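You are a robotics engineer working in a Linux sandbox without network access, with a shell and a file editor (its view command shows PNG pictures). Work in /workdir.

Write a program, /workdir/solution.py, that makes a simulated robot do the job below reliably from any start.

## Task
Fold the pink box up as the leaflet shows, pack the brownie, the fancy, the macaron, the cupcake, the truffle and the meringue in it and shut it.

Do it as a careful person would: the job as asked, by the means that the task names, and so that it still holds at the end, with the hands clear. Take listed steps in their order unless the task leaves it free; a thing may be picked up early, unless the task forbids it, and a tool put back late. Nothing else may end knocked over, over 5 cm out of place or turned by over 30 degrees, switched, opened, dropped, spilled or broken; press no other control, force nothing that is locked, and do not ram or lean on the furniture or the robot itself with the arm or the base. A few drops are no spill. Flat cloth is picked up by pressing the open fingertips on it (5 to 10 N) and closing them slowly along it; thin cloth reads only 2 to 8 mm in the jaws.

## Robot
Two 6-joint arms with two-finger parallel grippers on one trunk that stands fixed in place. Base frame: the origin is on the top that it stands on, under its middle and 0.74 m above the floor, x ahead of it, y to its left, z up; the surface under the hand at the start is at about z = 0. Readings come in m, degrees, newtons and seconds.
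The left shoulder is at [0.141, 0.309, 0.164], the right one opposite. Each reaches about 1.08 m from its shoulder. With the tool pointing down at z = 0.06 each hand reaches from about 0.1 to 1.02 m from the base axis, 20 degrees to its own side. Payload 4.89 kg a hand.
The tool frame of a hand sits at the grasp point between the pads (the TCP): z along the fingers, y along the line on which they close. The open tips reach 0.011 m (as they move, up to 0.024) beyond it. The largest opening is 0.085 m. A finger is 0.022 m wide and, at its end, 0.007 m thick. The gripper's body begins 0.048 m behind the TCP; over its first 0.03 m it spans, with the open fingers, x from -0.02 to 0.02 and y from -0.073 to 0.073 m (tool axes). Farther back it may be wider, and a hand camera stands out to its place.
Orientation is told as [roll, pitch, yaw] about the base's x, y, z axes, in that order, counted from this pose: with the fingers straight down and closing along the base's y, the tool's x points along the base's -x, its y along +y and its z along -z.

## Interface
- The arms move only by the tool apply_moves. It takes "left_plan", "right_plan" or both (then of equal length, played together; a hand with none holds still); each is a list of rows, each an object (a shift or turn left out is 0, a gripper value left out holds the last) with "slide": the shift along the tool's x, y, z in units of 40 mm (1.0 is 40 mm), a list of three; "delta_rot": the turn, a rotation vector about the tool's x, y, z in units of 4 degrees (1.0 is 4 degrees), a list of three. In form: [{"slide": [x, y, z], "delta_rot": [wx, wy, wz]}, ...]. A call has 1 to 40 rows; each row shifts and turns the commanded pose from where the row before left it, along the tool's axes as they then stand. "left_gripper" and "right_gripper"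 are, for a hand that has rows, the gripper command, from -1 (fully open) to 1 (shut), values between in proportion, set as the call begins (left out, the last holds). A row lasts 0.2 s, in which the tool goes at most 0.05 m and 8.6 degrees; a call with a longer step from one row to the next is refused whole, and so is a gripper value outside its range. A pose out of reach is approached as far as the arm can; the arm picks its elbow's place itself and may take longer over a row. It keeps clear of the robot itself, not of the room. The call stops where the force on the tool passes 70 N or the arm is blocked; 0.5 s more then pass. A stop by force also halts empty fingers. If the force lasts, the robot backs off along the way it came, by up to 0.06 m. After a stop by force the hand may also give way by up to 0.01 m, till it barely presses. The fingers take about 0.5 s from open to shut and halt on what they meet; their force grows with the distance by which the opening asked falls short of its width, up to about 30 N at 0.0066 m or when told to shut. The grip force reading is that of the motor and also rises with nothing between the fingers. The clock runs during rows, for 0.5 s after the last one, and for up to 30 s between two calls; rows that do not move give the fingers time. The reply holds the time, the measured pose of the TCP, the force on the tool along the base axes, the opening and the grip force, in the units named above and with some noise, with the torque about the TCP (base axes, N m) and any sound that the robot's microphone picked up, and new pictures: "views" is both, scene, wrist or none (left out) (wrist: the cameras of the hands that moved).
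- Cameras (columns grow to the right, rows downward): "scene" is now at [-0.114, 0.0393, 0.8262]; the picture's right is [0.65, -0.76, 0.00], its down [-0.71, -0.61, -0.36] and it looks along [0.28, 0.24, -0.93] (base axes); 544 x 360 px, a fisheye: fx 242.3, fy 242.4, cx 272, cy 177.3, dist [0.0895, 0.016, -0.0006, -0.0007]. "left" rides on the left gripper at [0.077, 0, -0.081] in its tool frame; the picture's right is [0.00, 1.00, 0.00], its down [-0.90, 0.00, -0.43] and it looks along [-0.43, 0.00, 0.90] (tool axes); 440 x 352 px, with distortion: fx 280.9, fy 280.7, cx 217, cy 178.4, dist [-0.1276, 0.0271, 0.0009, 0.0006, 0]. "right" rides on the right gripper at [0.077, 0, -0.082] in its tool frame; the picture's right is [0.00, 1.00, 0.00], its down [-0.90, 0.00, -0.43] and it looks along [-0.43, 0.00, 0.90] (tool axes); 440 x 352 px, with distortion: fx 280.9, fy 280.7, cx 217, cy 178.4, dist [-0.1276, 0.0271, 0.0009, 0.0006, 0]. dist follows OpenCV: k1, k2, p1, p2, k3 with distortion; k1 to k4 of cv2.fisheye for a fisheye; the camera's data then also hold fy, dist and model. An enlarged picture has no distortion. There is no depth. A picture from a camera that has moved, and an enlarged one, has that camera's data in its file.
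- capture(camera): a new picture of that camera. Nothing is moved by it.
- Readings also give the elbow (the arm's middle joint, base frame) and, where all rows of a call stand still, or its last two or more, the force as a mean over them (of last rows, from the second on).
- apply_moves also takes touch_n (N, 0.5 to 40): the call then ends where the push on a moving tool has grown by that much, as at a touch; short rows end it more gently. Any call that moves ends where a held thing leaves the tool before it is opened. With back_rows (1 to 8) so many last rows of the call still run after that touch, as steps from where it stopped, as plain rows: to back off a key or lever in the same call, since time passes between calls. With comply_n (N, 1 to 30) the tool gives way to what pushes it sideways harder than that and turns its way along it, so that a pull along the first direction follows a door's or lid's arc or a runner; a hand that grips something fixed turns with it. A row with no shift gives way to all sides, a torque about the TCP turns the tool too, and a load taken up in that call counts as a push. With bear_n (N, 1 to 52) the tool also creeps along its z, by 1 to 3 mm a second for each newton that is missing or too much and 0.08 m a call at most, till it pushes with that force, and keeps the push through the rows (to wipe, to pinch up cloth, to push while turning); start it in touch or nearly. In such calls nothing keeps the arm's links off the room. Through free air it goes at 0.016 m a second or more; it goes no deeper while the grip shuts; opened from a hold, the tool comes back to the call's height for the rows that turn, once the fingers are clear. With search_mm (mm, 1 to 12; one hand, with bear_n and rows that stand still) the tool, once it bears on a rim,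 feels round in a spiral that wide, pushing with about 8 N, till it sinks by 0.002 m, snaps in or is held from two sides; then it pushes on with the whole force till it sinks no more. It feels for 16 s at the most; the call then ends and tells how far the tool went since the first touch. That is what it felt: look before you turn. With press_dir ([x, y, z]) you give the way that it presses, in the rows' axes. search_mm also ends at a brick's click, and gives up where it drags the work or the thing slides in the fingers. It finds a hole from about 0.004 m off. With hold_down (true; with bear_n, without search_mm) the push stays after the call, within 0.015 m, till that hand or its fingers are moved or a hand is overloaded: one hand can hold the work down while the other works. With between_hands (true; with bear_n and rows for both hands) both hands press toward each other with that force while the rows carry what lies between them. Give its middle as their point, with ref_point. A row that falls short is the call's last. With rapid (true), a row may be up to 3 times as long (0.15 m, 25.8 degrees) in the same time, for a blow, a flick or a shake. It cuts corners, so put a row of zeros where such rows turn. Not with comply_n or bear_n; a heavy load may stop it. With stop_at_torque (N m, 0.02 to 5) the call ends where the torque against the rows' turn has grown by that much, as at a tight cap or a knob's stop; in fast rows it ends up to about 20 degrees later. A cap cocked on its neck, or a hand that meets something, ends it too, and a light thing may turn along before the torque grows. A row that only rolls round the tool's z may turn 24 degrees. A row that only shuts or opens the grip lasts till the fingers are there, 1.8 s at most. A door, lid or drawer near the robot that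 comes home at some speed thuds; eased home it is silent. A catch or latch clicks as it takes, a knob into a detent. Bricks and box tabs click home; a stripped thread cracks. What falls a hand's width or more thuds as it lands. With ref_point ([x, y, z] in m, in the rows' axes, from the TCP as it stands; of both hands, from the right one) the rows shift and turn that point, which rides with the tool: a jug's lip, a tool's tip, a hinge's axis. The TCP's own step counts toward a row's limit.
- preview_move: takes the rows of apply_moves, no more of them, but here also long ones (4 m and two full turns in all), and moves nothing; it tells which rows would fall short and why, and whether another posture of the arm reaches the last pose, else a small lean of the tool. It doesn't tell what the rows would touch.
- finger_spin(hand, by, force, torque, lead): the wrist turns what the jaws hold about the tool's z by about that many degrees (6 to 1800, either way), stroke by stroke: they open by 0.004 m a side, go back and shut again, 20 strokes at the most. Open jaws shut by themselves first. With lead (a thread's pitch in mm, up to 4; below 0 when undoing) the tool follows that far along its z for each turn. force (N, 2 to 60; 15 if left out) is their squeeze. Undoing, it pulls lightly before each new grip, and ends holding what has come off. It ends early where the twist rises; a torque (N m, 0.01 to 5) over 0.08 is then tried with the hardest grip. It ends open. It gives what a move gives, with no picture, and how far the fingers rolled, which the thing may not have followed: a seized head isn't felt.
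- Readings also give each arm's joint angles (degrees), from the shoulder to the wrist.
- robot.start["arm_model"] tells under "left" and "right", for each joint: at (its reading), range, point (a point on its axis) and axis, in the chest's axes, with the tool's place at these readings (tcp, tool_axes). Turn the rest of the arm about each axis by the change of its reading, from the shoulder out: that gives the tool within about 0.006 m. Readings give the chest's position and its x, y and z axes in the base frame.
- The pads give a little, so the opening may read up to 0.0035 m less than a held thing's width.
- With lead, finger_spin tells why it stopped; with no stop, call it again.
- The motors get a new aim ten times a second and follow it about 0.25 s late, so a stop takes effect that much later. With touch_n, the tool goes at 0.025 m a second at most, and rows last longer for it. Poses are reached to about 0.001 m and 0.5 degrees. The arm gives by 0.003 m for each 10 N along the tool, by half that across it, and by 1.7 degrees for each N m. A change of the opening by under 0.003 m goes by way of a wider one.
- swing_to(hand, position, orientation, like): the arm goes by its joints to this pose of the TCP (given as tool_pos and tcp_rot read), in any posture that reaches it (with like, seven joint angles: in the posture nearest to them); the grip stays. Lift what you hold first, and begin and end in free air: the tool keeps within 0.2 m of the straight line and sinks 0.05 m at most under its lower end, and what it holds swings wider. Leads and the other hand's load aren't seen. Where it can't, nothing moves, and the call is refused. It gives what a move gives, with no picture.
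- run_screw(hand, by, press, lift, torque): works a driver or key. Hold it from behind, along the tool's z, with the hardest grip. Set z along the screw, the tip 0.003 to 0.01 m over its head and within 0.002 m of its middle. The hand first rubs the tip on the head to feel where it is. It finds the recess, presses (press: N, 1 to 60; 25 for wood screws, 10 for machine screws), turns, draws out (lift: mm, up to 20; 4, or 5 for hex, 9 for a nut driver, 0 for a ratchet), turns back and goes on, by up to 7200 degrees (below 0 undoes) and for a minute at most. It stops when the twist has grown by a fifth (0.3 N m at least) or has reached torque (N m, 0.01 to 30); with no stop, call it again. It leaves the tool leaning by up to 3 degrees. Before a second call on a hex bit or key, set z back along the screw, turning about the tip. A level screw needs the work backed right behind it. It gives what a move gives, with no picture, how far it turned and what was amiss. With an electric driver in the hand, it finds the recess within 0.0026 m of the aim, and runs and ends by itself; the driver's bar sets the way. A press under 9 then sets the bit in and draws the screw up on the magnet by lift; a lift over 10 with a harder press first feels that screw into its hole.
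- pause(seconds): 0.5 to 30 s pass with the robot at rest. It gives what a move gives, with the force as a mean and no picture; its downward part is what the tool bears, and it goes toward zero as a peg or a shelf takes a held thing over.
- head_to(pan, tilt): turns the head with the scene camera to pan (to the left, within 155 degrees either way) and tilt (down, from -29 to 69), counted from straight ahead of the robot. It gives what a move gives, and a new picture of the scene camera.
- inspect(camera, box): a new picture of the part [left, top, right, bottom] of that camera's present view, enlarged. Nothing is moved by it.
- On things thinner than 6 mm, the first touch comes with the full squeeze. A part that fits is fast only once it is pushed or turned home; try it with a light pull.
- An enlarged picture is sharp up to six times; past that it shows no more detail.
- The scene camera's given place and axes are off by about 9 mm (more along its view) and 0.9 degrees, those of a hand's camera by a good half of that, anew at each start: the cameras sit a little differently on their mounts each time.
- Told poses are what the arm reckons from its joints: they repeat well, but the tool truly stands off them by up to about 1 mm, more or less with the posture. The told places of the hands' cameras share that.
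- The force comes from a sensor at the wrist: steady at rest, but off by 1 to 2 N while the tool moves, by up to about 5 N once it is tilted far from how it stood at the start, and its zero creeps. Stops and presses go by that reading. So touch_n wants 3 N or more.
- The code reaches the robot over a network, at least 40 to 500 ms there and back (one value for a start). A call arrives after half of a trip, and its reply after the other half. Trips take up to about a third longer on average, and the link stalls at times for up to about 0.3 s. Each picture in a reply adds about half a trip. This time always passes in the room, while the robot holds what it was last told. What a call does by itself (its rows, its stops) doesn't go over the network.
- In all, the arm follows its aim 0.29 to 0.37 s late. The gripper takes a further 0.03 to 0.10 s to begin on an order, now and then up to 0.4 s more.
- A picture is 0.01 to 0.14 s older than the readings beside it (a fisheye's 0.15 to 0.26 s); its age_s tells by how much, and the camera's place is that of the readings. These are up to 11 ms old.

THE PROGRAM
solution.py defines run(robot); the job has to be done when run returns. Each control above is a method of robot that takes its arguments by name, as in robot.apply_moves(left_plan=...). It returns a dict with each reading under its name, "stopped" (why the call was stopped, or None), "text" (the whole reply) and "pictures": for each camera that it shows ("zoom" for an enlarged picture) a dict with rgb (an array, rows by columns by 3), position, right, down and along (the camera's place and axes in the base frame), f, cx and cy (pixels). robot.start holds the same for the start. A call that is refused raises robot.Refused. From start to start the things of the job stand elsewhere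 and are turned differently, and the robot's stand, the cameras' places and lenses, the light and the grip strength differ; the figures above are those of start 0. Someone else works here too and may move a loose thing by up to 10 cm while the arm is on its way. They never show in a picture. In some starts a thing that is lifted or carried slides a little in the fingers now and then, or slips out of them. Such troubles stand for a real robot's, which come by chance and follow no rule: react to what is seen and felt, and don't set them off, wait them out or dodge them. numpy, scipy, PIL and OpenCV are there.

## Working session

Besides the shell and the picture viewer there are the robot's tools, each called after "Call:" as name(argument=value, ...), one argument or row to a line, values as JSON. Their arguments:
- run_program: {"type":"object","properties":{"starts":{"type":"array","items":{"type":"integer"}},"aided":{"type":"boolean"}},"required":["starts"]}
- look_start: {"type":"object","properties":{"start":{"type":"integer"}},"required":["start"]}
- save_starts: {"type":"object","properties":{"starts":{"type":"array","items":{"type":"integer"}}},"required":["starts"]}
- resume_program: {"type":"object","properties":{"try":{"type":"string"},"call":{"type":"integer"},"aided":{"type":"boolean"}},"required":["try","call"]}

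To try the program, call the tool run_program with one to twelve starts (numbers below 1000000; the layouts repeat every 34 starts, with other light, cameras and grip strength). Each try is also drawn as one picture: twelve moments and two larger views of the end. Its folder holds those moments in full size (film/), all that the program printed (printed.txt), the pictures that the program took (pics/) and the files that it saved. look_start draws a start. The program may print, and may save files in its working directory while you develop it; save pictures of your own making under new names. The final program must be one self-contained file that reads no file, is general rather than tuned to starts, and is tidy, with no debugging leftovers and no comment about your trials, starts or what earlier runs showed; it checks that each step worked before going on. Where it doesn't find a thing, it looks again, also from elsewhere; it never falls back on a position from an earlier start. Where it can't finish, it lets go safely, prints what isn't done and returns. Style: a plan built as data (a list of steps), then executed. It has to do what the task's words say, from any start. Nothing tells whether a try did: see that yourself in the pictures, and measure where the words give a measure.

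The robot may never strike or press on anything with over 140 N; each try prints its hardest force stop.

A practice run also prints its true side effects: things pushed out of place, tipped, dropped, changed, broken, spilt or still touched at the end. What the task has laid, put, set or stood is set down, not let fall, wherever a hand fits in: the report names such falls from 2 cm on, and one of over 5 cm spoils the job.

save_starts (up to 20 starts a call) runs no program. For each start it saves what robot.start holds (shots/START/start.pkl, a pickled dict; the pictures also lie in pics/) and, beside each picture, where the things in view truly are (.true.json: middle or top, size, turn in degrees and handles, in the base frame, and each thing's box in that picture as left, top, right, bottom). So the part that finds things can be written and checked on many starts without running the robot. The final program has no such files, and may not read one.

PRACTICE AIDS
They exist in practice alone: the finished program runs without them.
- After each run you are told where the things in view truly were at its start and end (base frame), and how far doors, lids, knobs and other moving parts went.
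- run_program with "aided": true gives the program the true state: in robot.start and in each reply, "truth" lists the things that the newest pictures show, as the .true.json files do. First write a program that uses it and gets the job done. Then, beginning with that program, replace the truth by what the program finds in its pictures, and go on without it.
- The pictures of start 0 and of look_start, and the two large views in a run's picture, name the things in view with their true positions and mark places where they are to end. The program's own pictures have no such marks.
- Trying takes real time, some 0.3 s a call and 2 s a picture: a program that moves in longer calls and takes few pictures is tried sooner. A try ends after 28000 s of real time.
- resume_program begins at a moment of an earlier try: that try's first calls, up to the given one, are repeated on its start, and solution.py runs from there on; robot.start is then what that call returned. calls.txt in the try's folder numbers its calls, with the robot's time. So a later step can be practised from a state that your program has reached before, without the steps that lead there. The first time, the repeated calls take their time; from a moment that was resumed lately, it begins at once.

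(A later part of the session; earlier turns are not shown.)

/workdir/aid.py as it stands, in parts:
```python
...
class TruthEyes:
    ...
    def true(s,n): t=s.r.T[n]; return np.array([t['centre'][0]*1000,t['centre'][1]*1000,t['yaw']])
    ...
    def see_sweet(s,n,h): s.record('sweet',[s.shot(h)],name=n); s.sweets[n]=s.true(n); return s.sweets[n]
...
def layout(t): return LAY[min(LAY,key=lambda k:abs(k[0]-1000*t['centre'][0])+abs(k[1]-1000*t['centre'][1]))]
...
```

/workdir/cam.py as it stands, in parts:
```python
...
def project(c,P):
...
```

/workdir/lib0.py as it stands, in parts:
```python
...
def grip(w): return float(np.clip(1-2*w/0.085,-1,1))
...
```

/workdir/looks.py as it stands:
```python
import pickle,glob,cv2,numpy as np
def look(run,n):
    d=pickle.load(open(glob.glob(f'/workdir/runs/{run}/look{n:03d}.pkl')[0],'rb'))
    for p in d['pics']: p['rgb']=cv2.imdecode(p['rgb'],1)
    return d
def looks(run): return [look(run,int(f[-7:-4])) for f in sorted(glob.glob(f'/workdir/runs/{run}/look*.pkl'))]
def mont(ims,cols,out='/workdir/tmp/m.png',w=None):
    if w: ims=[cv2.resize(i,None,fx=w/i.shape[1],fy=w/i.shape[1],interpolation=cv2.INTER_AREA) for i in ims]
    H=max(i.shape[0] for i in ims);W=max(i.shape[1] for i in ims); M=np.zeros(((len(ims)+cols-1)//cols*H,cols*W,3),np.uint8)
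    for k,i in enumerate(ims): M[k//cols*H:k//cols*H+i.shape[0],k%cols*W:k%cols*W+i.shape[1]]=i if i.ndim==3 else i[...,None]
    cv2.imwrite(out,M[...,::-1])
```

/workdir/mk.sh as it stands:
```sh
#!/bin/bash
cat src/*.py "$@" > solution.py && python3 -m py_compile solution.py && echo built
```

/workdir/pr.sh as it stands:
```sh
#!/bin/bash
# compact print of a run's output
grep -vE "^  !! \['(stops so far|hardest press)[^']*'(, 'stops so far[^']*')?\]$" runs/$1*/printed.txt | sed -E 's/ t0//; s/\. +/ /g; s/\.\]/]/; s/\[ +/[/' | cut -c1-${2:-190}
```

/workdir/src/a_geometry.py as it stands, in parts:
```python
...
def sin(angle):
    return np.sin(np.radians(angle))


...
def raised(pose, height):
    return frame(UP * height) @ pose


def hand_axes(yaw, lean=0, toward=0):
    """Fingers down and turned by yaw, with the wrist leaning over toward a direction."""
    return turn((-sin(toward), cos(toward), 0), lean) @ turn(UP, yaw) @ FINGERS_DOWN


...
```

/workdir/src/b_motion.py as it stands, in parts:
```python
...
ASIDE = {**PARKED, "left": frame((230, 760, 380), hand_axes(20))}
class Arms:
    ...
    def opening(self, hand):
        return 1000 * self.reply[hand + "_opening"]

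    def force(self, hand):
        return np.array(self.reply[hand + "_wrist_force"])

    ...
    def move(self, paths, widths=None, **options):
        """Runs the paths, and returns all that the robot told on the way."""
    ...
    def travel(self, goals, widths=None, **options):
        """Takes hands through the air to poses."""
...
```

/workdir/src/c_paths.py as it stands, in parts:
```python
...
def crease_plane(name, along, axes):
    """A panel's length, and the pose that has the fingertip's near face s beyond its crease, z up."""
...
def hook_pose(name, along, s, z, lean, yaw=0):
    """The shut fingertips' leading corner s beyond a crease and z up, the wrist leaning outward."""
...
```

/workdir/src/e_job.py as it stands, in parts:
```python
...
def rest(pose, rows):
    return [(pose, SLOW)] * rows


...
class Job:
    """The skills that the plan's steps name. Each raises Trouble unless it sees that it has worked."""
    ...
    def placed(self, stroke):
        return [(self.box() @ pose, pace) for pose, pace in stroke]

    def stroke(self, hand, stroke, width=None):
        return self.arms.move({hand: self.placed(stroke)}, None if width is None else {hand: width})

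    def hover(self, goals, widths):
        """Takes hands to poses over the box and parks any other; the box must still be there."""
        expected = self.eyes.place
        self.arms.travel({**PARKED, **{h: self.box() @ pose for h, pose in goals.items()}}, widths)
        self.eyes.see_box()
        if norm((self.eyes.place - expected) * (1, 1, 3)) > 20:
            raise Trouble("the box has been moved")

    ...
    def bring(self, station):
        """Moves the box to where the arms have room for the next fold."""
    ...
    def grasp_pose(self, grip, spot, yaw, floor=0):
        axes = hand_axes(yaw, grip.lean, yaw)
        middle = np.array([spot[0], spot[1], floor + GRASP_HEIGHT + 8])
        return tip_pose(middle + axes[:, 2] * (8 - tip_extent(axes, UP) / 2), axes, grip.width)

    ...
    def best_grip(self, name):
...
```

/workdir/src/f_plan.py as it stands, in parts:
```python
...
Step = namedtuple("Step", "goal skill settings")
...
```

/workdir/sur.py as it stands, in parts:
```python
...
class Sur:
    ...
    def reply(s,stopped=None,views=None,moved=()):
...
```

Call:
run_program(
  starts=[17,3,12,8],
  aided=true,
)

```text
start 17: the program ran to its end; ended at 135 s after 94 calls; force stops 6, the hardest at 70 N; side effects: none; picture: runs/047_start17/film.png
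truly, at the start (base frame, m): pink box middle [0.047, -0.198, 0.001], turned -170.0 degrees; brownie middle [0.112, 0.292, 0.011], turned -141.0 degrees; pink box inside top [0.047, -0.199, 0.002], turned -170.0 degrees; fancy middle [0.076, 0.146, 0.012], turned -1.0 degrees; macaron middle [0.23, 0.102, 0.012], turned -159.0 degrees; cupcake middle [0.393, 0.055, 0.018], turned 63.0 degrees; truffle middle [0.285, 0.284, 0.013], turned 160.0 degrees; meringue middle [0.515, 0.313, 0.016], turned -124.0 degrees; leaflet middle [0.41, -0.248, 0.133], turned -92.0 degrees; pink box left front ear middle [0.155, -0.072, 0.001], turned to -0.0 degrees (shut 90.0, open 0.0); pink box left side middle [0.173, -0.177, 0.001], turned to 0.0 degrees (shut 90.0, open 0.0)
truly, at the end (base frame, m): pink box middle [0.122, -0.184, 0.001], turned -176.0 degrees; brownie middle [0.112, 0.292, 0.011], turned -141.0 degrees; pink box inside top [0.122, -0.185, 0.002], turned -176.0 degrees; fancy middle [0.076, 0.146, 0.012], turned -1.0 degrees; macaron middle [0.23, 0.102, 0.012], turned -159.0 degrees; truffle middle [0.285, 0.284, 0.013], turned 160.0 degrees; pink box right side middle [-0.005, -0.193, 0.001], turned to -0.0 degrees (shut 90.0, open 0.0); pink box left side middle [0.248, -0.175, 0.001], turned to 0.1 degrees (shut 90.0, open 0.0); pink box front wall middle [0.114, -0.079, 0.001], turned to 0.0 degrees (shut 90.0, open 0.0); pink box right front ear middle [-0.012, -0.087, 0.001], turned to 0.1 degrees (shut 90.0, open 0.0); pink box wall top middle [0.112, -0.05, 0.001], turned to 0.0 degrees (shut 90.0, open 0.0); pink box left front ear middle [0.241, -0.069, 0.001], turned to 0.0 degrees (shut 90.0, open 0.0); pink box back wall middle [0.129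, -0.29, 0.001], turned to -0.0 degrees (shut 90.0, open 0.0); pink box right back ear middle [0.002, -0.298, 0.001], turned to 0.0 degrees (shut 90.0, open 0.0); pink box inner wall middle [0.11, -0.023, 0.001], turned to 0.0 degrees (shut 90.0, open 0.0); pink box left back ear middle [0.255, -0.28, 0.001], turned to 0.0 degrees (shut 90.0, open 0.0)
truly, parts that move: pink box left front ear turns from 90 (shut) to 0 (open) degrees: -0 at the start, -0 to -0 on the way, 0 at the end; pink box left side turns from 90 (shut) to 0 (open) degrees: 0 at the start, 0 to 0.1 on the way, 0.1 at the end; pink box right side turns from 90 (shut) to 0 (open) degrees: 0 at the start, 0 to 1.3 on the way, -0 at the end; pink box right back ear turns from 90 (shut) to 0 (open) degrees: 0 at the start, 0 to 0 on the way, 0 at the end; pink box right front ear turns from 90 (shut) to 0 (open) degrees: -0 at the start, -0 to 0.1 on the way, 0.1 at the end; pink box back wall turns from 90 (shut) to 0 (open) degrees: -0 at the start, -0 to 0.1 on the way, -0 at the end; pink box front wall turns from 90 (shut) to 0 (open) degrees: -0 at the start, -0 to -0 on the way, 0 at the end; pink box wall top turns from 90 (shut) to 0 (open) degrees: -0 at the start, -0 to -0 on the way, 0 at the end
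stop); the commanded pose is now the me']
59 R5 o0.0 g33.7 F[0,-1,3] B[ 97. -183. 7.] t0
right side hold3 bite3 STOP : stopped in row 5 (right hand): the force on the tool passed its limit at 70 N (the readi
right side hold0 bite4 F[-2. -1.  4.] H[0. 0. 0.] -> 0.8 F[ 0 -0 -1.] d[ 3 -1 -1.]
right side hold0 bite5 F[-3. -2.  7.] H[ 1. -0.  1.] -> 1.0 F[-0 -0 -1.] d[4 0 0.]
  !! ['stops so far: 3, the hardest at 70 N', 'stopped in row 6 (right hand): the force on the tool passed its limit at 70 N (the readings are from after the stop); the commanded pose is now the me']
81 R6 o0.0 g33.9 F[0,1,0] B[ 104. -184. 6.] t0 rs=1
right side hold1 bite6 STOP : stopped in row 6 (right hand): the force on the tool passed its limit at 70 N (the readi
right side hold0 bite8 F[-3. -0.  4.] H[0. 0. 0.] -> 1.3 F[ 0  0 -0.] d[ 7  0 -1.]
right side hold-0 bite3 F[-2. -1.  4.] H[ 0. -0. -0.] -> 0.8 F[-1 -1 -1.] d[3 0 0.]
right side hold-0 bite4 F[-0. -2.  6.] H[ 0. -0. -1.] -> 0.5 F[-0  0 -1.] d[ 3  0 -1.]
  !! ['stops so far: 4, the hardest at 70 N', 'stopped in row 6 (right hand): the force on the tool passed its limit at 70 N (the readings are from after the stop); the commanded pose is now the me']
112 R6 o0.0 g33.4 F[0,0,1] B[ 121. -184. 4.] t0 rs=-0
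right side hold-0 bite6 STOP : stopped in row 6 (right hand): the force on the tool passed its limit at 70 N (the readi
  !! ['stops so far: 5, the hardest at 70 N', 'stopped in row 7 (right hand): the force on the tool passed its limit at 70 N (the readings are from after the stop); the commanded pose is now the me']
117 R7 o0.0 g33.5 F[0,-2,4] B[ 122. -184. 4.] t0
right side hold-0 bite9 STOP : stopped in row 7 (right hand): the force on the tool passed its limit at 70 N (the readi
  !! ['stops so far: 5, the hardest at 70 N', "stopped in row 4 (right hand): the force on the tool changed by as much as was asked; the commanded pose now lies on the row's line, as far along as t"]
124 R8 o0.0 g33.8 F[0,0,0] B[ 122. -184. 4.] t0
right side hold0 biteNone touch -2.4 True F[-3. -1.  7.] H[-0. -1. -0.] -> -0.0 F[ 0  0 -0.] d[0 0 0.]
  !! ['stops so far: 6, the hardest at 70 N', 'stopped in row 3 (right hand): the force on the tool passed its limit at 70 N (the readings are from after the stop); the commanded pose is now the me']
133 R3 o0.0 g33.6 F[0,0,0] B[ 122. -184. 4.] t0
right side hold-1 biteNone STOP : stopped in row 3 (right hand): the force on the tool passed its limit at 70 N (the readi
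The box is folded, packed and shut.

start 3: the program ran to its end; ended at 3 s after 4 calls; force stops 0; side effects: none; picture: runs/047_start3/film.png
truly, at the start (base frame, m): pink box middle [0.152, -0.25, 0.001], turned 178.0 degrees; brownie middle [0.348, 0.095, 0.011], turned -62.0 degrees; pink box inside top [0.152, -0.251, 0.002], turned 178.0 degrees; fancy middle [0.019, 0.157, 0.012], turned -146.0 degrees; macaron middle [0.381, 0.004, 0.012], turned 34.0 degrees; cupcake middle [0.42, 0.401, 0.018], turned -161.0 degrees; meringue middle [0.462, 0.159, 0.016], turned -152.0 degrees; leaflet middle [0.443, -0.281, 0.133], turned -104.0 degrees; plug middle [0.25, 0.34, 0.014], turned -168.0 degrees; pink box left front ear middle [0.283, -0.149, 0.001], turned to -0.0 degrees (shut 90.0, open 0.0); pink box left side middle [0.279, -0.255, 0.001], turned to 0.0 degrees (shut 90.0, open 0.0)
truly, at the end (base frame, m): pink box middle [0.152, -0.25, 0.001], turned 178.0 degrees; brownie middle [0.348, 0.095, 0.011], turned -62.0 degrees; pink box inside top [0.152, -0.251, 0.002], turned 178.0 degrees; fancy middle [0.019, 0.157, 0.012], turned -146.0 degrees; macaron middle [0.381, 0.004, 0.012], turned 34.0 degrees; cupcake middle [0.42, 0.401, 0.018], turned -161.0 degrees; meringue middle [0.462, 0.159, 0.016], turned -152.0 degrees; leaflet middle [0.443, -0.281, 0.133], turned -104.0 degrees; plug middle [0.25, 0.34, 0.014], turned -168.0 degrees
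truly, parts that move: pink box left front ear turns from 90 (shut) to 0 (open) degrees: -0 at the start, -0 to -0 on the way, -0 at the end; pink box left side turns from 90 (shut) to 0 (open) degrees: 0 at the start, 0 to 0 on the way, 0 at the end
# find the things 0
Could not find the things: the controller allows no way for the arms.
Not done: find the things; exp

start 12: the program ran to its end; ended at 230 s after 177 calls; force stops 0; side effects: none; picture: runs/047_start12/film.png
truly, at the start (base frame, m): pink box middle [0.053, -0.201, 0.001], turned 143.0 degrees; brownie middle [0.491, 0.07, 0.011], turned -133.0 degrees; pink box inside top [0.052, -0.202, 0.002], turned 143.0 degrees; fancy middle [0.054, 0.222, 0.012], turned -143.0 degrees; macaron middle [0.271, 0.167, 0.012], turned 96.0 degrees; cupcake middle [0.486, 0.461, 0.018], turned 132.0 degrees; truffle middle [0.375, 0.184, 0.013], turned 108.0 degrees; meringue middle [0.36, 0.376, 0.016], turned -93.0 degrees; leaflet middle [0.383, -0.267, 0.133], turned -96.0 degrees; pink box left front ear middle [0.218, -0.193, 0.001], turned to -0.0 degrees (shut 90.0, open 0.0); pink box inner wall middle [0.151, -0.072, 0.001], turned to -0.0 degrees (shut 90.0, open 0.0); pink box wall top middle [0.134, -0.094, 0.001], turned to -0.0 degrees (shut 90.0, open 0.0); pink box front wall middle [0.117, -0.117, 0.001], turned to -0.0 degrees (shut 90.0, open 0.0)
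truly, at the end (base frame, m): pink box middle [0.053, -0.201, 0.001], turned 143.0 degrees; brownie middle [0.49, 0.07, 0.011], turned -133.0 degrees; pink box inside top [0.052, -0.202, 0.002], turned 143.0 degrees; fancy middle [0.054, 0.226, 0.012], turned -143.0 degrees; macaron middle [0.271, 0.167, 0.012], turned 96.0 degrees; cupcake middle [0.485, 0.461, 0.018], turned 131.0 degrees; truffle middle [0.373, 0.189, 0.013], turned 108.0 degrees; meringue middle [0.357, 0.376, 0.016], turned -93.0 degrees; plug middle [0.2, 0.39, 0.014], turned -168.0 degrees; pink box right lid wing middle [-0.169, -0.297, 0.001], turned to 0.0 degrees (shut 90.0, open 0.0); pink box right back ear middle [-0.112, -0.207, 0.001], turned to 0.0 degrees (shut 90.0, open 0.0); pink box lid middle [-0.074, -0.366, 0.001], turned to 0.0 degrees (shut 90.0, open 0.0); pink box lid flap middle [-0.133, -0.444, 0.001], turned to 0.0 degrees (shut 90.0, open 0.0); pink box back wall middle [-0.012, -0.285, 0.001], turned to -0.0 degrees (shut 90.0, open 0.0); pink box right side middle [-0.048, -0.124, 0.001], turned to 0.0 degrees (shut 90.0, open 0.0); pink box left lid wing middle [0.018, -0.44, 0.001], turned to 0.0 degrees (shut 90.0, open 0.0)
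truly, parts that move: pink box left front ear turns from 90 (shut) to 0 (open) degrees: -0 at the start, -0 to -0 on the way, -0 at the end; pink box inner wall turns from 90 (shut) to 0 (open) degrees: -0 at the start, -0 to -0 on the way, -0 at the end; pink box wall top turns from 90 (shut) to 0 (open) degrees: -0 at the start, -0 to -0 on the way, -0 at the end; pink box front wall turns from 90 (shut) to 0 (open) degrees: -0 at the start, -0 to -0 on the way, -0 at the end; pink box right lid wing turns from 90 (shut) to 0 (open) degrees: 0 at the start, 0 to 0 on the way, 0 at the end; pink box right back ear turns from 90 (shut) to 0 (open) degrees: 0 at the start, 0 to 0 on the way, 0 at the end; pink box lid turns from 90 (shut) to 0 (open) degrees: 0 at the start, 0 to 0 on the way, 0 at the end; pink box lid flap turns from 90 (shut) to 0 (open) degrees: 0 at the start, 0 to 0 on the way, 0 at the end
# find the things 0
# exp 10
full grip 27.3
brownie d0.5 cmd33.5 o33.9 g0.0 up o33.9 g0.0 z0
brownie d1 cmd33 o33.3 g0.5 up o33.6 g0.5 z11
brownie d1.5 cmd32.5 o32.8 g0.7 up o32.8 g1.4 z11
brownie d2 cmd32 o31.9 g1.1 up o31.9 g1.6 z11
brownie d2.5 cmd31.5 o30.8 g2.1 up o30.8 g2.1 z12
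brownie d3 cmd31 o30.5 g1.7 up o30.5 g2.0 z12
  !! ['stopped in row 1 (left hand): the held thing left the tool; the commanded pose is now the measured one']
53 L1 o30.8 g2.1 F[1,0,1] B[ 53. -201. -37.] t0
brownie d4 cmd30 hand): the held thing left the tool; the comm
fancy d0.5 cmd39.5 o40.0 g0.6 up o40.0 g0.9 z12
fancy d1 cmd39 o39.5 g1.6 up o39.2 g1.7 z12
fancy d1.5 cmd38.5 o39.2 g2.1 up o39.2 g2.4 z11
fancy d2 cmd38 o39.2 g2.7 up o39.2 g3.1 z11
macaron d0.5 cmd40.5 o40.9 g0.1 up o40.9 g0.0 z0
macaron d1 cmd40 o40.3 g1.5 up o40.3 g1.4 z12
macaron d1.5 cmd39.5 o40.3 g2.9 up o40.3 g2.3 z12
macaron d2 cmd39 o40.3 g3.2 up o40.3 g2.9 z12
macaron d2.5 cmd38.5 o40.0 g4.6 up o40.0 g4.4 z12
cupcake d0.5 cmd39.5 o40.0 g0.0 up o40.0 g0.1 z-0
cupcake d1 cmd39 o39.2 g0.2 up o39.2 g0.7 z12
cupcake d1.5 cmd38.5 o39.2 g0.1 up o39.2 g0.6 z12
cupcake d2 cmd38 o38.4 g0.9 up o38.4 g0.6 z12
cupcake d2.5 cmd37.5 o38.1 g0.7 up o37.5 g1.1 z12
  !! ['stopped in row 1 (left hand): the held thing left the tool; the commanded pose is now the measured one']
146 L1 o37.5 g1.2 F[0,0,0] B[ 53. -201. -37.] t0
cupcake d3 cmd37 hand): the held thing left the tool; the comm
cupcake d4 cmd36 o36.4 g1.5 up o36.4 g1.5 z12
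truffle d0.5 cmd30.5 o30.0 g0.0 up o30.0 g0.1 z-0
truffle d1 cmd30 o30.0 g0.1 up o30.0 g0.1 z-0
truffle d1.5 cmd29.5 o29.7 g0.5 up o29.7 g0.8 z12
truffle d2 cmd29 o29.7 g0.2 up o29.7 g0.9 z12
truffle d2.5 cmd28.5 o29.1 g1.3 up o29.1 g1.4 z12
truffle d3 cmd28 o29.1 g2.3 up o29.1 g2.0 z12
meringue d0.5 cmd39.5 o40.0 g0.1 up o40.0 g0.2 z0
meringue d1 cmd39 o38.9 g0.1 up o38.9 g0.0 z0
meringue d1.5 cmd38.5 o38.9 g0.0 up o38.9 g0.0 z0
meringue d2 cmd38 o38.4 g1.0 up o37.5 g0.0 z0
meringue d2.5 cmd37.5 o38.4 g0.0 up o38.1 g0.1 z0
meringue d3 cmd37 o38.1 g3.0 up o38.1 g2.5 z12
  !! ['stopped in row 2 (left hand): the held thing left the tool; the commanded pose is now the measured one']
227 L2 o36.1 g0.0 F[1,0,0] B[ 53. -201. -37.] t0
meringue d4 cmd36 o37.2 g2.8 hand): the held thing left the tool; the comm
The box is folded, packed and shut.

start 8: the program ran to its end; ended at 227 s after 178 calls; force stops 0; side effects: taste meringue broken; picture: runs/047_start8/film.png
truly, at the start (base frame, m): pink box middle [0.054, -0.177, 0.001], turned 173.0 degrees; brownie middle [0.112, 0.189, 0.011], turned 94.0 degrees; pink box inside top [0.054, -0.178, 0.002], turned 173.0 degrees; fancy middle [0.416, 0.036, 0.012], turned 150.0 degrees; macaron middle [0.286, 0.035, 0.012], turned -124.0 degrees; cupcake middle [0.571, 0.273, 0.018], turned 173.0 degrees; truffle middle [0.48, 0.365, 0.013], turned 57.0 degrees; meringue middle [0.393, 0.193, 0.016], turned -8.0 degrees; leaflet middle [0.446, -0.24, 0.133], turned -79.0 degrees; plug middle [0.25, 0.34, 0.014], turned -168.0 degrees
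truly, at the end (base frame, m): pink box middle [0.054, -0.177, 0.001], turned 173.0 degrees; brownie middle [0.112, 0.186, 0.011], turned 94.0 degrees; pink box inside top [0.054, -0.178, 0.002], turned 173.0 degrees; fancy middle [0.417, 0.036, 0.012], turned 150.0 degrees; macaron middle [0.286, 0.035, 0.012], turned -124.0 degrees; meringue middle [0.393, 0.193, 0.016], turned -8.0 degrees; plug middle [0.25, 0.34, 0.014], turned -168.0 degrees; pink box right back ear middle [-0.085, -0.265, 0.001], turned to 0.0 degrees (shut 90.0, open 0.0); pink box right lid wing middle [-0.089, -0.372, 0.001], turned to 0.0 degrees (shut 90.0, open 0.0); pink box right side middle [-0.072, -0.161, 0.001], turned to 0.0 degrees (shut 90.0, open 0.0); pink box left front ear middle [0.192, -0.086, 0.001], turned to -0.0 degrees (shut 90.0, open 0.0); pink box inner wall middle [0.073, -0.016, 0.001], turned to -0.0 degrees (shut 90.0, open 0.0); pink box right front ear middle [-0.059, -0.056, 0.001], turned to -0.0 degrees (shut 90.0, open 0.0); pink box wall top middle [0.07, -0.044, 0.001], turned to -0.0 degrees (shut 90.0, open 0.0); pink box back wall middle [0.041, -0.282, 0.001], turned to -0.0 degrees (shut 90.0, open 0.0); pink box lid middle [0.029, -0.383, 0.001], turned to 0.0 degrees (shut 90.0, open 0.0)
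truly, parts that move: pink box right back ear turns from 90 (shut) to 0 (open) degrees: 0 at the start, 0 to 0 on the way, 0 at the end; pink box right lid wing turns from 90 (shut) to 0 (open) degrees: 0 at the start, 0 to 0 on the way, 0 at the end; pink box right side turns from 90 (shut) to 0 (open) degrees: 0 at the start, 0 to 0 on the way, 0 at the end; pink box right front ear turns from 90 (shut) to 0 (open) degrees: -0 at the start, -0 to -0 on the way, -0 at the end; pink box back wall turns from 90 (shut) to 0 (open) degrees: -0 at the start, -0 to -0 on the way, -0 at the end; pink box lid turns from 90 (shut) to 0 (open) degrees: 0 at the start, 0 to 0 on the way, 0 at the end; pink box inner wall turns from 90 (shut) to 0 (open) degrees: -0 at the start, -0 to -0 on the way, -0 at the end; pink box wall top turns from 90 (shut) to 0 (open) degrees: -0 at the start, -0 to -0 on the way, -0 at the end
# find the things 0
# exp 8
full grip 18.3
brownie d0.5 cmd33.5 o34.0 g0.7 up o34.0 g1.4 z12
brownie d1 cmd33 o33.3 g1.0 up o33.3 g0.4 z11
brownie d1.5 cmd32.5 o33.3 g1.0 up o33.3 g0.6 z11
  !! ['stopped in row 1 (left hand): the held thing left the tool; the commanded pose is now the measured one']
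35 L1 o33.3 g0.0 F[-1,0,0] B[ 54. -177. -7.] t0
brownie d2 cmd32 hand): the held thing left the tool; the comm
brownie d2.5 cmd31.5 o32.5 g0.5 up o32.5 g0.4 z12
brownie d3 cmd31 o29.5 g1.2 up o29.5 g1.5 z12
brownie d4 cmd30 o30.5 g1.2 up o30.5 g0.8 z11
fancy d0.5 cmd39.5 o40.0 g0.1 up o40.0 g0.1 z0
fancy d1 cmd39 o39.5 g1.0 up o39.5 g0.6 z12
fancy d1.5 cmd38.5 o39.3 g1.4 up o39.3 g2.1 z12
fancy d2 cmd38 o39.3 g1.8 up o39.3 g2.4 z12
macaron d0.5 cmd40.5 o41.3 g0.0 up o41.3 g0.0 z0
macaron d1 cmd40 o40.5 g1.3 up o40.5 g1.3 z12
macaron d1.5 cmd39.5 o40.5 g2.2 up o40.5 g2.1 z12
macaron d2 cmd39 o40.5 g2.1 up o40.5 g2.3 z12
macaron d2.5 cmd38.5 o40.0 g4.5 up o40.0 g4.8 z12
cupcake d0.5 cmd39.5 o40.0 g0.2 up o40.0 g0.0 z-0
cupcake d1 cmd39 o38.7 g0.1 up o38.7 g0.0 z-0
cupcake d1.5 cmd38.5 o38.7 g0.0 up o38.7 g0.1 z-0
cupcake d2 cmd38 o38.0 g0.4 up o38.0 g0.4 z12
cupcake d2.5 cmd37.5 o38.0 g0.4 up o38.0 g0.6 z12
cupcake d3 cmd37 o37.2 g0.6 up o37.2 g0.6 z12
  !! ['stopped in row 1 (left hand): the held thing left the tool; the commanded pose is now the measured one']
149 L1 o36.5 g0.9 F[1,0,0] B[ 54. -177. -7.] t0
cupcake d4 cmd36 hand): the held thing left the tool; the comm
truffle d0.5 cmd30.5 o31.2 g0.2 up o31.2 g0.0 z-0
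truffle d1 cmd30 o30.0 g0.0 up o30.0 g0.1 z-0
truffle d1.5 cmd29.5 o30.0 g0.1 up o30.0 g0.0 z-0
truffle d2 cmd29 o29.5 g0.7 up o29.5 g1.1 z12
truffle d2.5 cmd28.5 o29.3 g1.6 up o29.3 g1.6 z12
truffle d3 cmd28 o29.3 g1.9 up o29.3 g1.9 z12
meringue d0.5 cmd39.5 o40.0 g0.1 up o40.0 g0.0 z0
meringue d1 cmd39 o39.5 g1.4 up o39.5 g1.1 z12
meringue d1.5 cmd38.5 o39.5 g1.8 up o39.5 g2.3 z12
  !! ['stopped in row 1 (left hand): the held thing left the tool; the commanded pose is now the measured one']
210 L1 o38.5 g0.2 F[0,0,0] B[ 54. -177. -7.] t0
meringue d2 cmd38 hand): the held thing left the tool; the comm
meringue d2.5 cmd37.5 o37.2 g0.1 up o37.2 g0.1 z0
meringue d3 cmd37 o37.2 g0.0 up o37.2 g0.1 z0
meringue d4 cmd36 o36.5 g0.2 up o36.5 g0.5 z12
The box is folded, packed and shut.
```

```bash
cd /workdir
./pr.sh 047_start17 150 | head -14; python3 - <<'E'
from looks import *; import cam
ims=[]
for r in ('047_start12','047_start8'):
    for l in looks(r):
        if l['tag']=='sweet':
            c=l['pics'][0]; t=l['truth'][l['name']]; u,v=cam.project(c,np.array(t['centre'])).astype(int); P=c['poses']['left']
            ims.append(cv2.resize(c['rgb'][v-52:v+52,u-52:u+52],None,fx=2,fy=2,interpolation=cv2.INTER_CUBIC))
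            if l['name']=='meringue': print(t,np.degrees(np.arctan2(-P[1,0],-P[0,0])),P[:3,2])
mont(ims,6)
E
```

```text
# find the things 0
# exp 10
full grip 34.2
 see  B[47 -198 10] 
 see  B[84 -182 5] 
 see  B[84 -182 5] 
 see  B[95 -183 7] 
 see  B[95 -183 7] 
  !! ['stops so far: 1, the hardest at 70 N', 'stopped in row 4 (right hand): the force on the tool passed its limit at 70 N (the readings are from af
53 R4 o0.0 g33.7 F[0,0,0] B[95 -184 7]
right side hold22 bite2 STOP : stopped in row 4 (right hand): the force on the tool passed its limit at 70 N (the readi
  !! ['stops so far: 2, the hardest at 70 N', 'stopped in row 5 (right hand): the force on the tool passed its limit at 70 N (the readings are from af
59 R5 o0.0 g33.7 F[0,-1,3] B[97 -183 7]
right side hold3 bite3 STOP : stopped in row 5 (right hand): the force on the tool passed its limit at 70 N (the readi
{'name': 'meringue', 'centre': [0.36, 0.376, 0.016], 'size': [0.04, 0.04, 0.031], 'yaw': -93.0, 'tilt': 0, 'foot_top_z': [0.0, 0.031]} 41.800000000000004 [ 0.00376551  0.00102553 -0.99999238]
{'name': 'meringue', 'centre': [0.393, 0.193, 0.016], 'size': [0.04, 0.04, 0.031], 'yaw': -8.0, 'tilt': 0, 'foot_top_z': [0.0, 0.031]} -68.00000000000001 [-2.27205080e-03  9.64426304e-04 -9.99996954e-01]
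```

View /workdir/tmp/m.png

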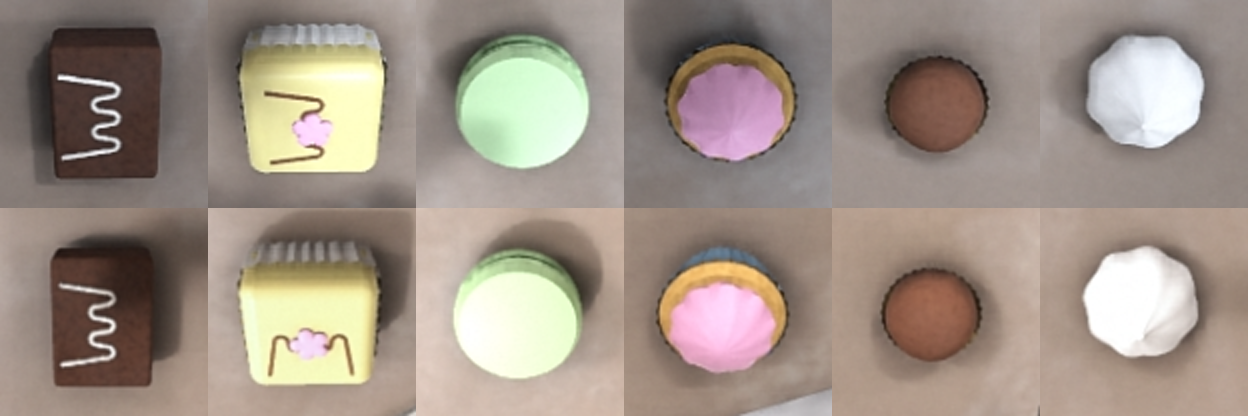

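```bash
cd /workdir && cat > e7.py <<'E'
# experiments: table sliding, meringue
def slide_trials(job):
    job.bring((104,-184,7)); R=job.robot; A=job.arms; hand='right'; R.show=lambda *a:None
    length,at=crease_plane('right side',20,hand_axes(0))
    job.hover({hand:at(length+12,75)},{hand:0}); job.stroke(hand,[(at(length+12,8),32),(at(length+12,2),3)]); print('x',A.pose(hand)[:3,3])
    for s,z in [(12,1),(12,.3),(12,-.4),(12,-1.2)]+[(s,-1.2) for s in (11,10,9,8,6,4,2)]:
        try: job.stroke(hand,[(at(length+s,z),3)])
        except Trouble as t: print('STOP')
        print(s,z,A.force(hand).round(),(A.pose(hand)-A.aim[hand])[:3,3],end='; ')
    for depth,width,lean,pace in ((-1.2,0,0,4.5),(-1.2,0,0,1.5),(-1.2,3,0,4.5),(-.3,0,0,4.5),(-1.2,0,3,4.5),(-1.2,0,-2,4.5)):
        o=[]
        for i in range(4):
            P=lambda s,z: hook_pose('right side',20+5*i,length+s,z+(22*sin(-lean) if lean<0 else 0),lean,180)
            try:
                A.move({hand:[(raised(A.aim[hand],6),8)]+job.placed([(P(12,6),12),(P(12,depth),4)])},{hand:width}); f=A.force(hand)[2]
                A.move({hand:job.placed([(P(2,depth),pace)])},touch_n=25); o.append(f"{f:.0f}>{'SNAG' if A.reply['stopped'] else A.force(hand)[[0,2]].round()}")
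            except Trouble as t: o.append('STOP'+str(t)[36:39])
        print('\n',depth,width,lean,pace,*o,end='')
def grip_trials(job,name):
    R=job.robot; A=job.arms; grip=job.best_grip(name); hand=grip.hand; R.show=lambda *a:None
    pose=raised(job.grasp_pose(grip,job.eyes.true(name),grip.yaw),-4); print('rel yaw',(grip.yaw-job.eyes.true(name)[2])%45,grip.lean)
    A.travel({**ASIDE,hand:raised(pose,70)},{hand:grip.width+10}); A.move({hand:[(raised(pose,40),30),(pose,14)]})
    for w in [43.5,*np.arange(40.4,35.5,-.4)]:
        o=''
        try: A.move({hand:rest(pose,1)},{hand:w})
        except Trouble as t: o='!'
        if 'heard' in A.reply['text']: o+=A.reply['text'].split('heard')[1][:12]
        print(f'{w:.1f}:{A.opening(hand):.1f}/{A.reply[hand+"_grasp_force"]}{o}',end=' ')
    A.move({hand:rest(pose,2)+[(raised(pose,70),20)]},{hand:55}); job.eyes.see_sweet(name,hand)
def experiment(job):
    n=layout(job.robot.T['leaflet'])[0]; print('full grip',job.arms.reply['left_grasp_force'])
    slide_trials(job) if n==17 else grip_trials(job,'meringue')
    job.robot.inspect(camera='scene',box=[250,0,290,20])
ATTEMPTS=1
def build_plan(): return [Step("find the things", Job.survey, {}),Step('exp',experiment,{})]
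E
./mk.sh dev.py aid.py e7.py
```

```text
built
```

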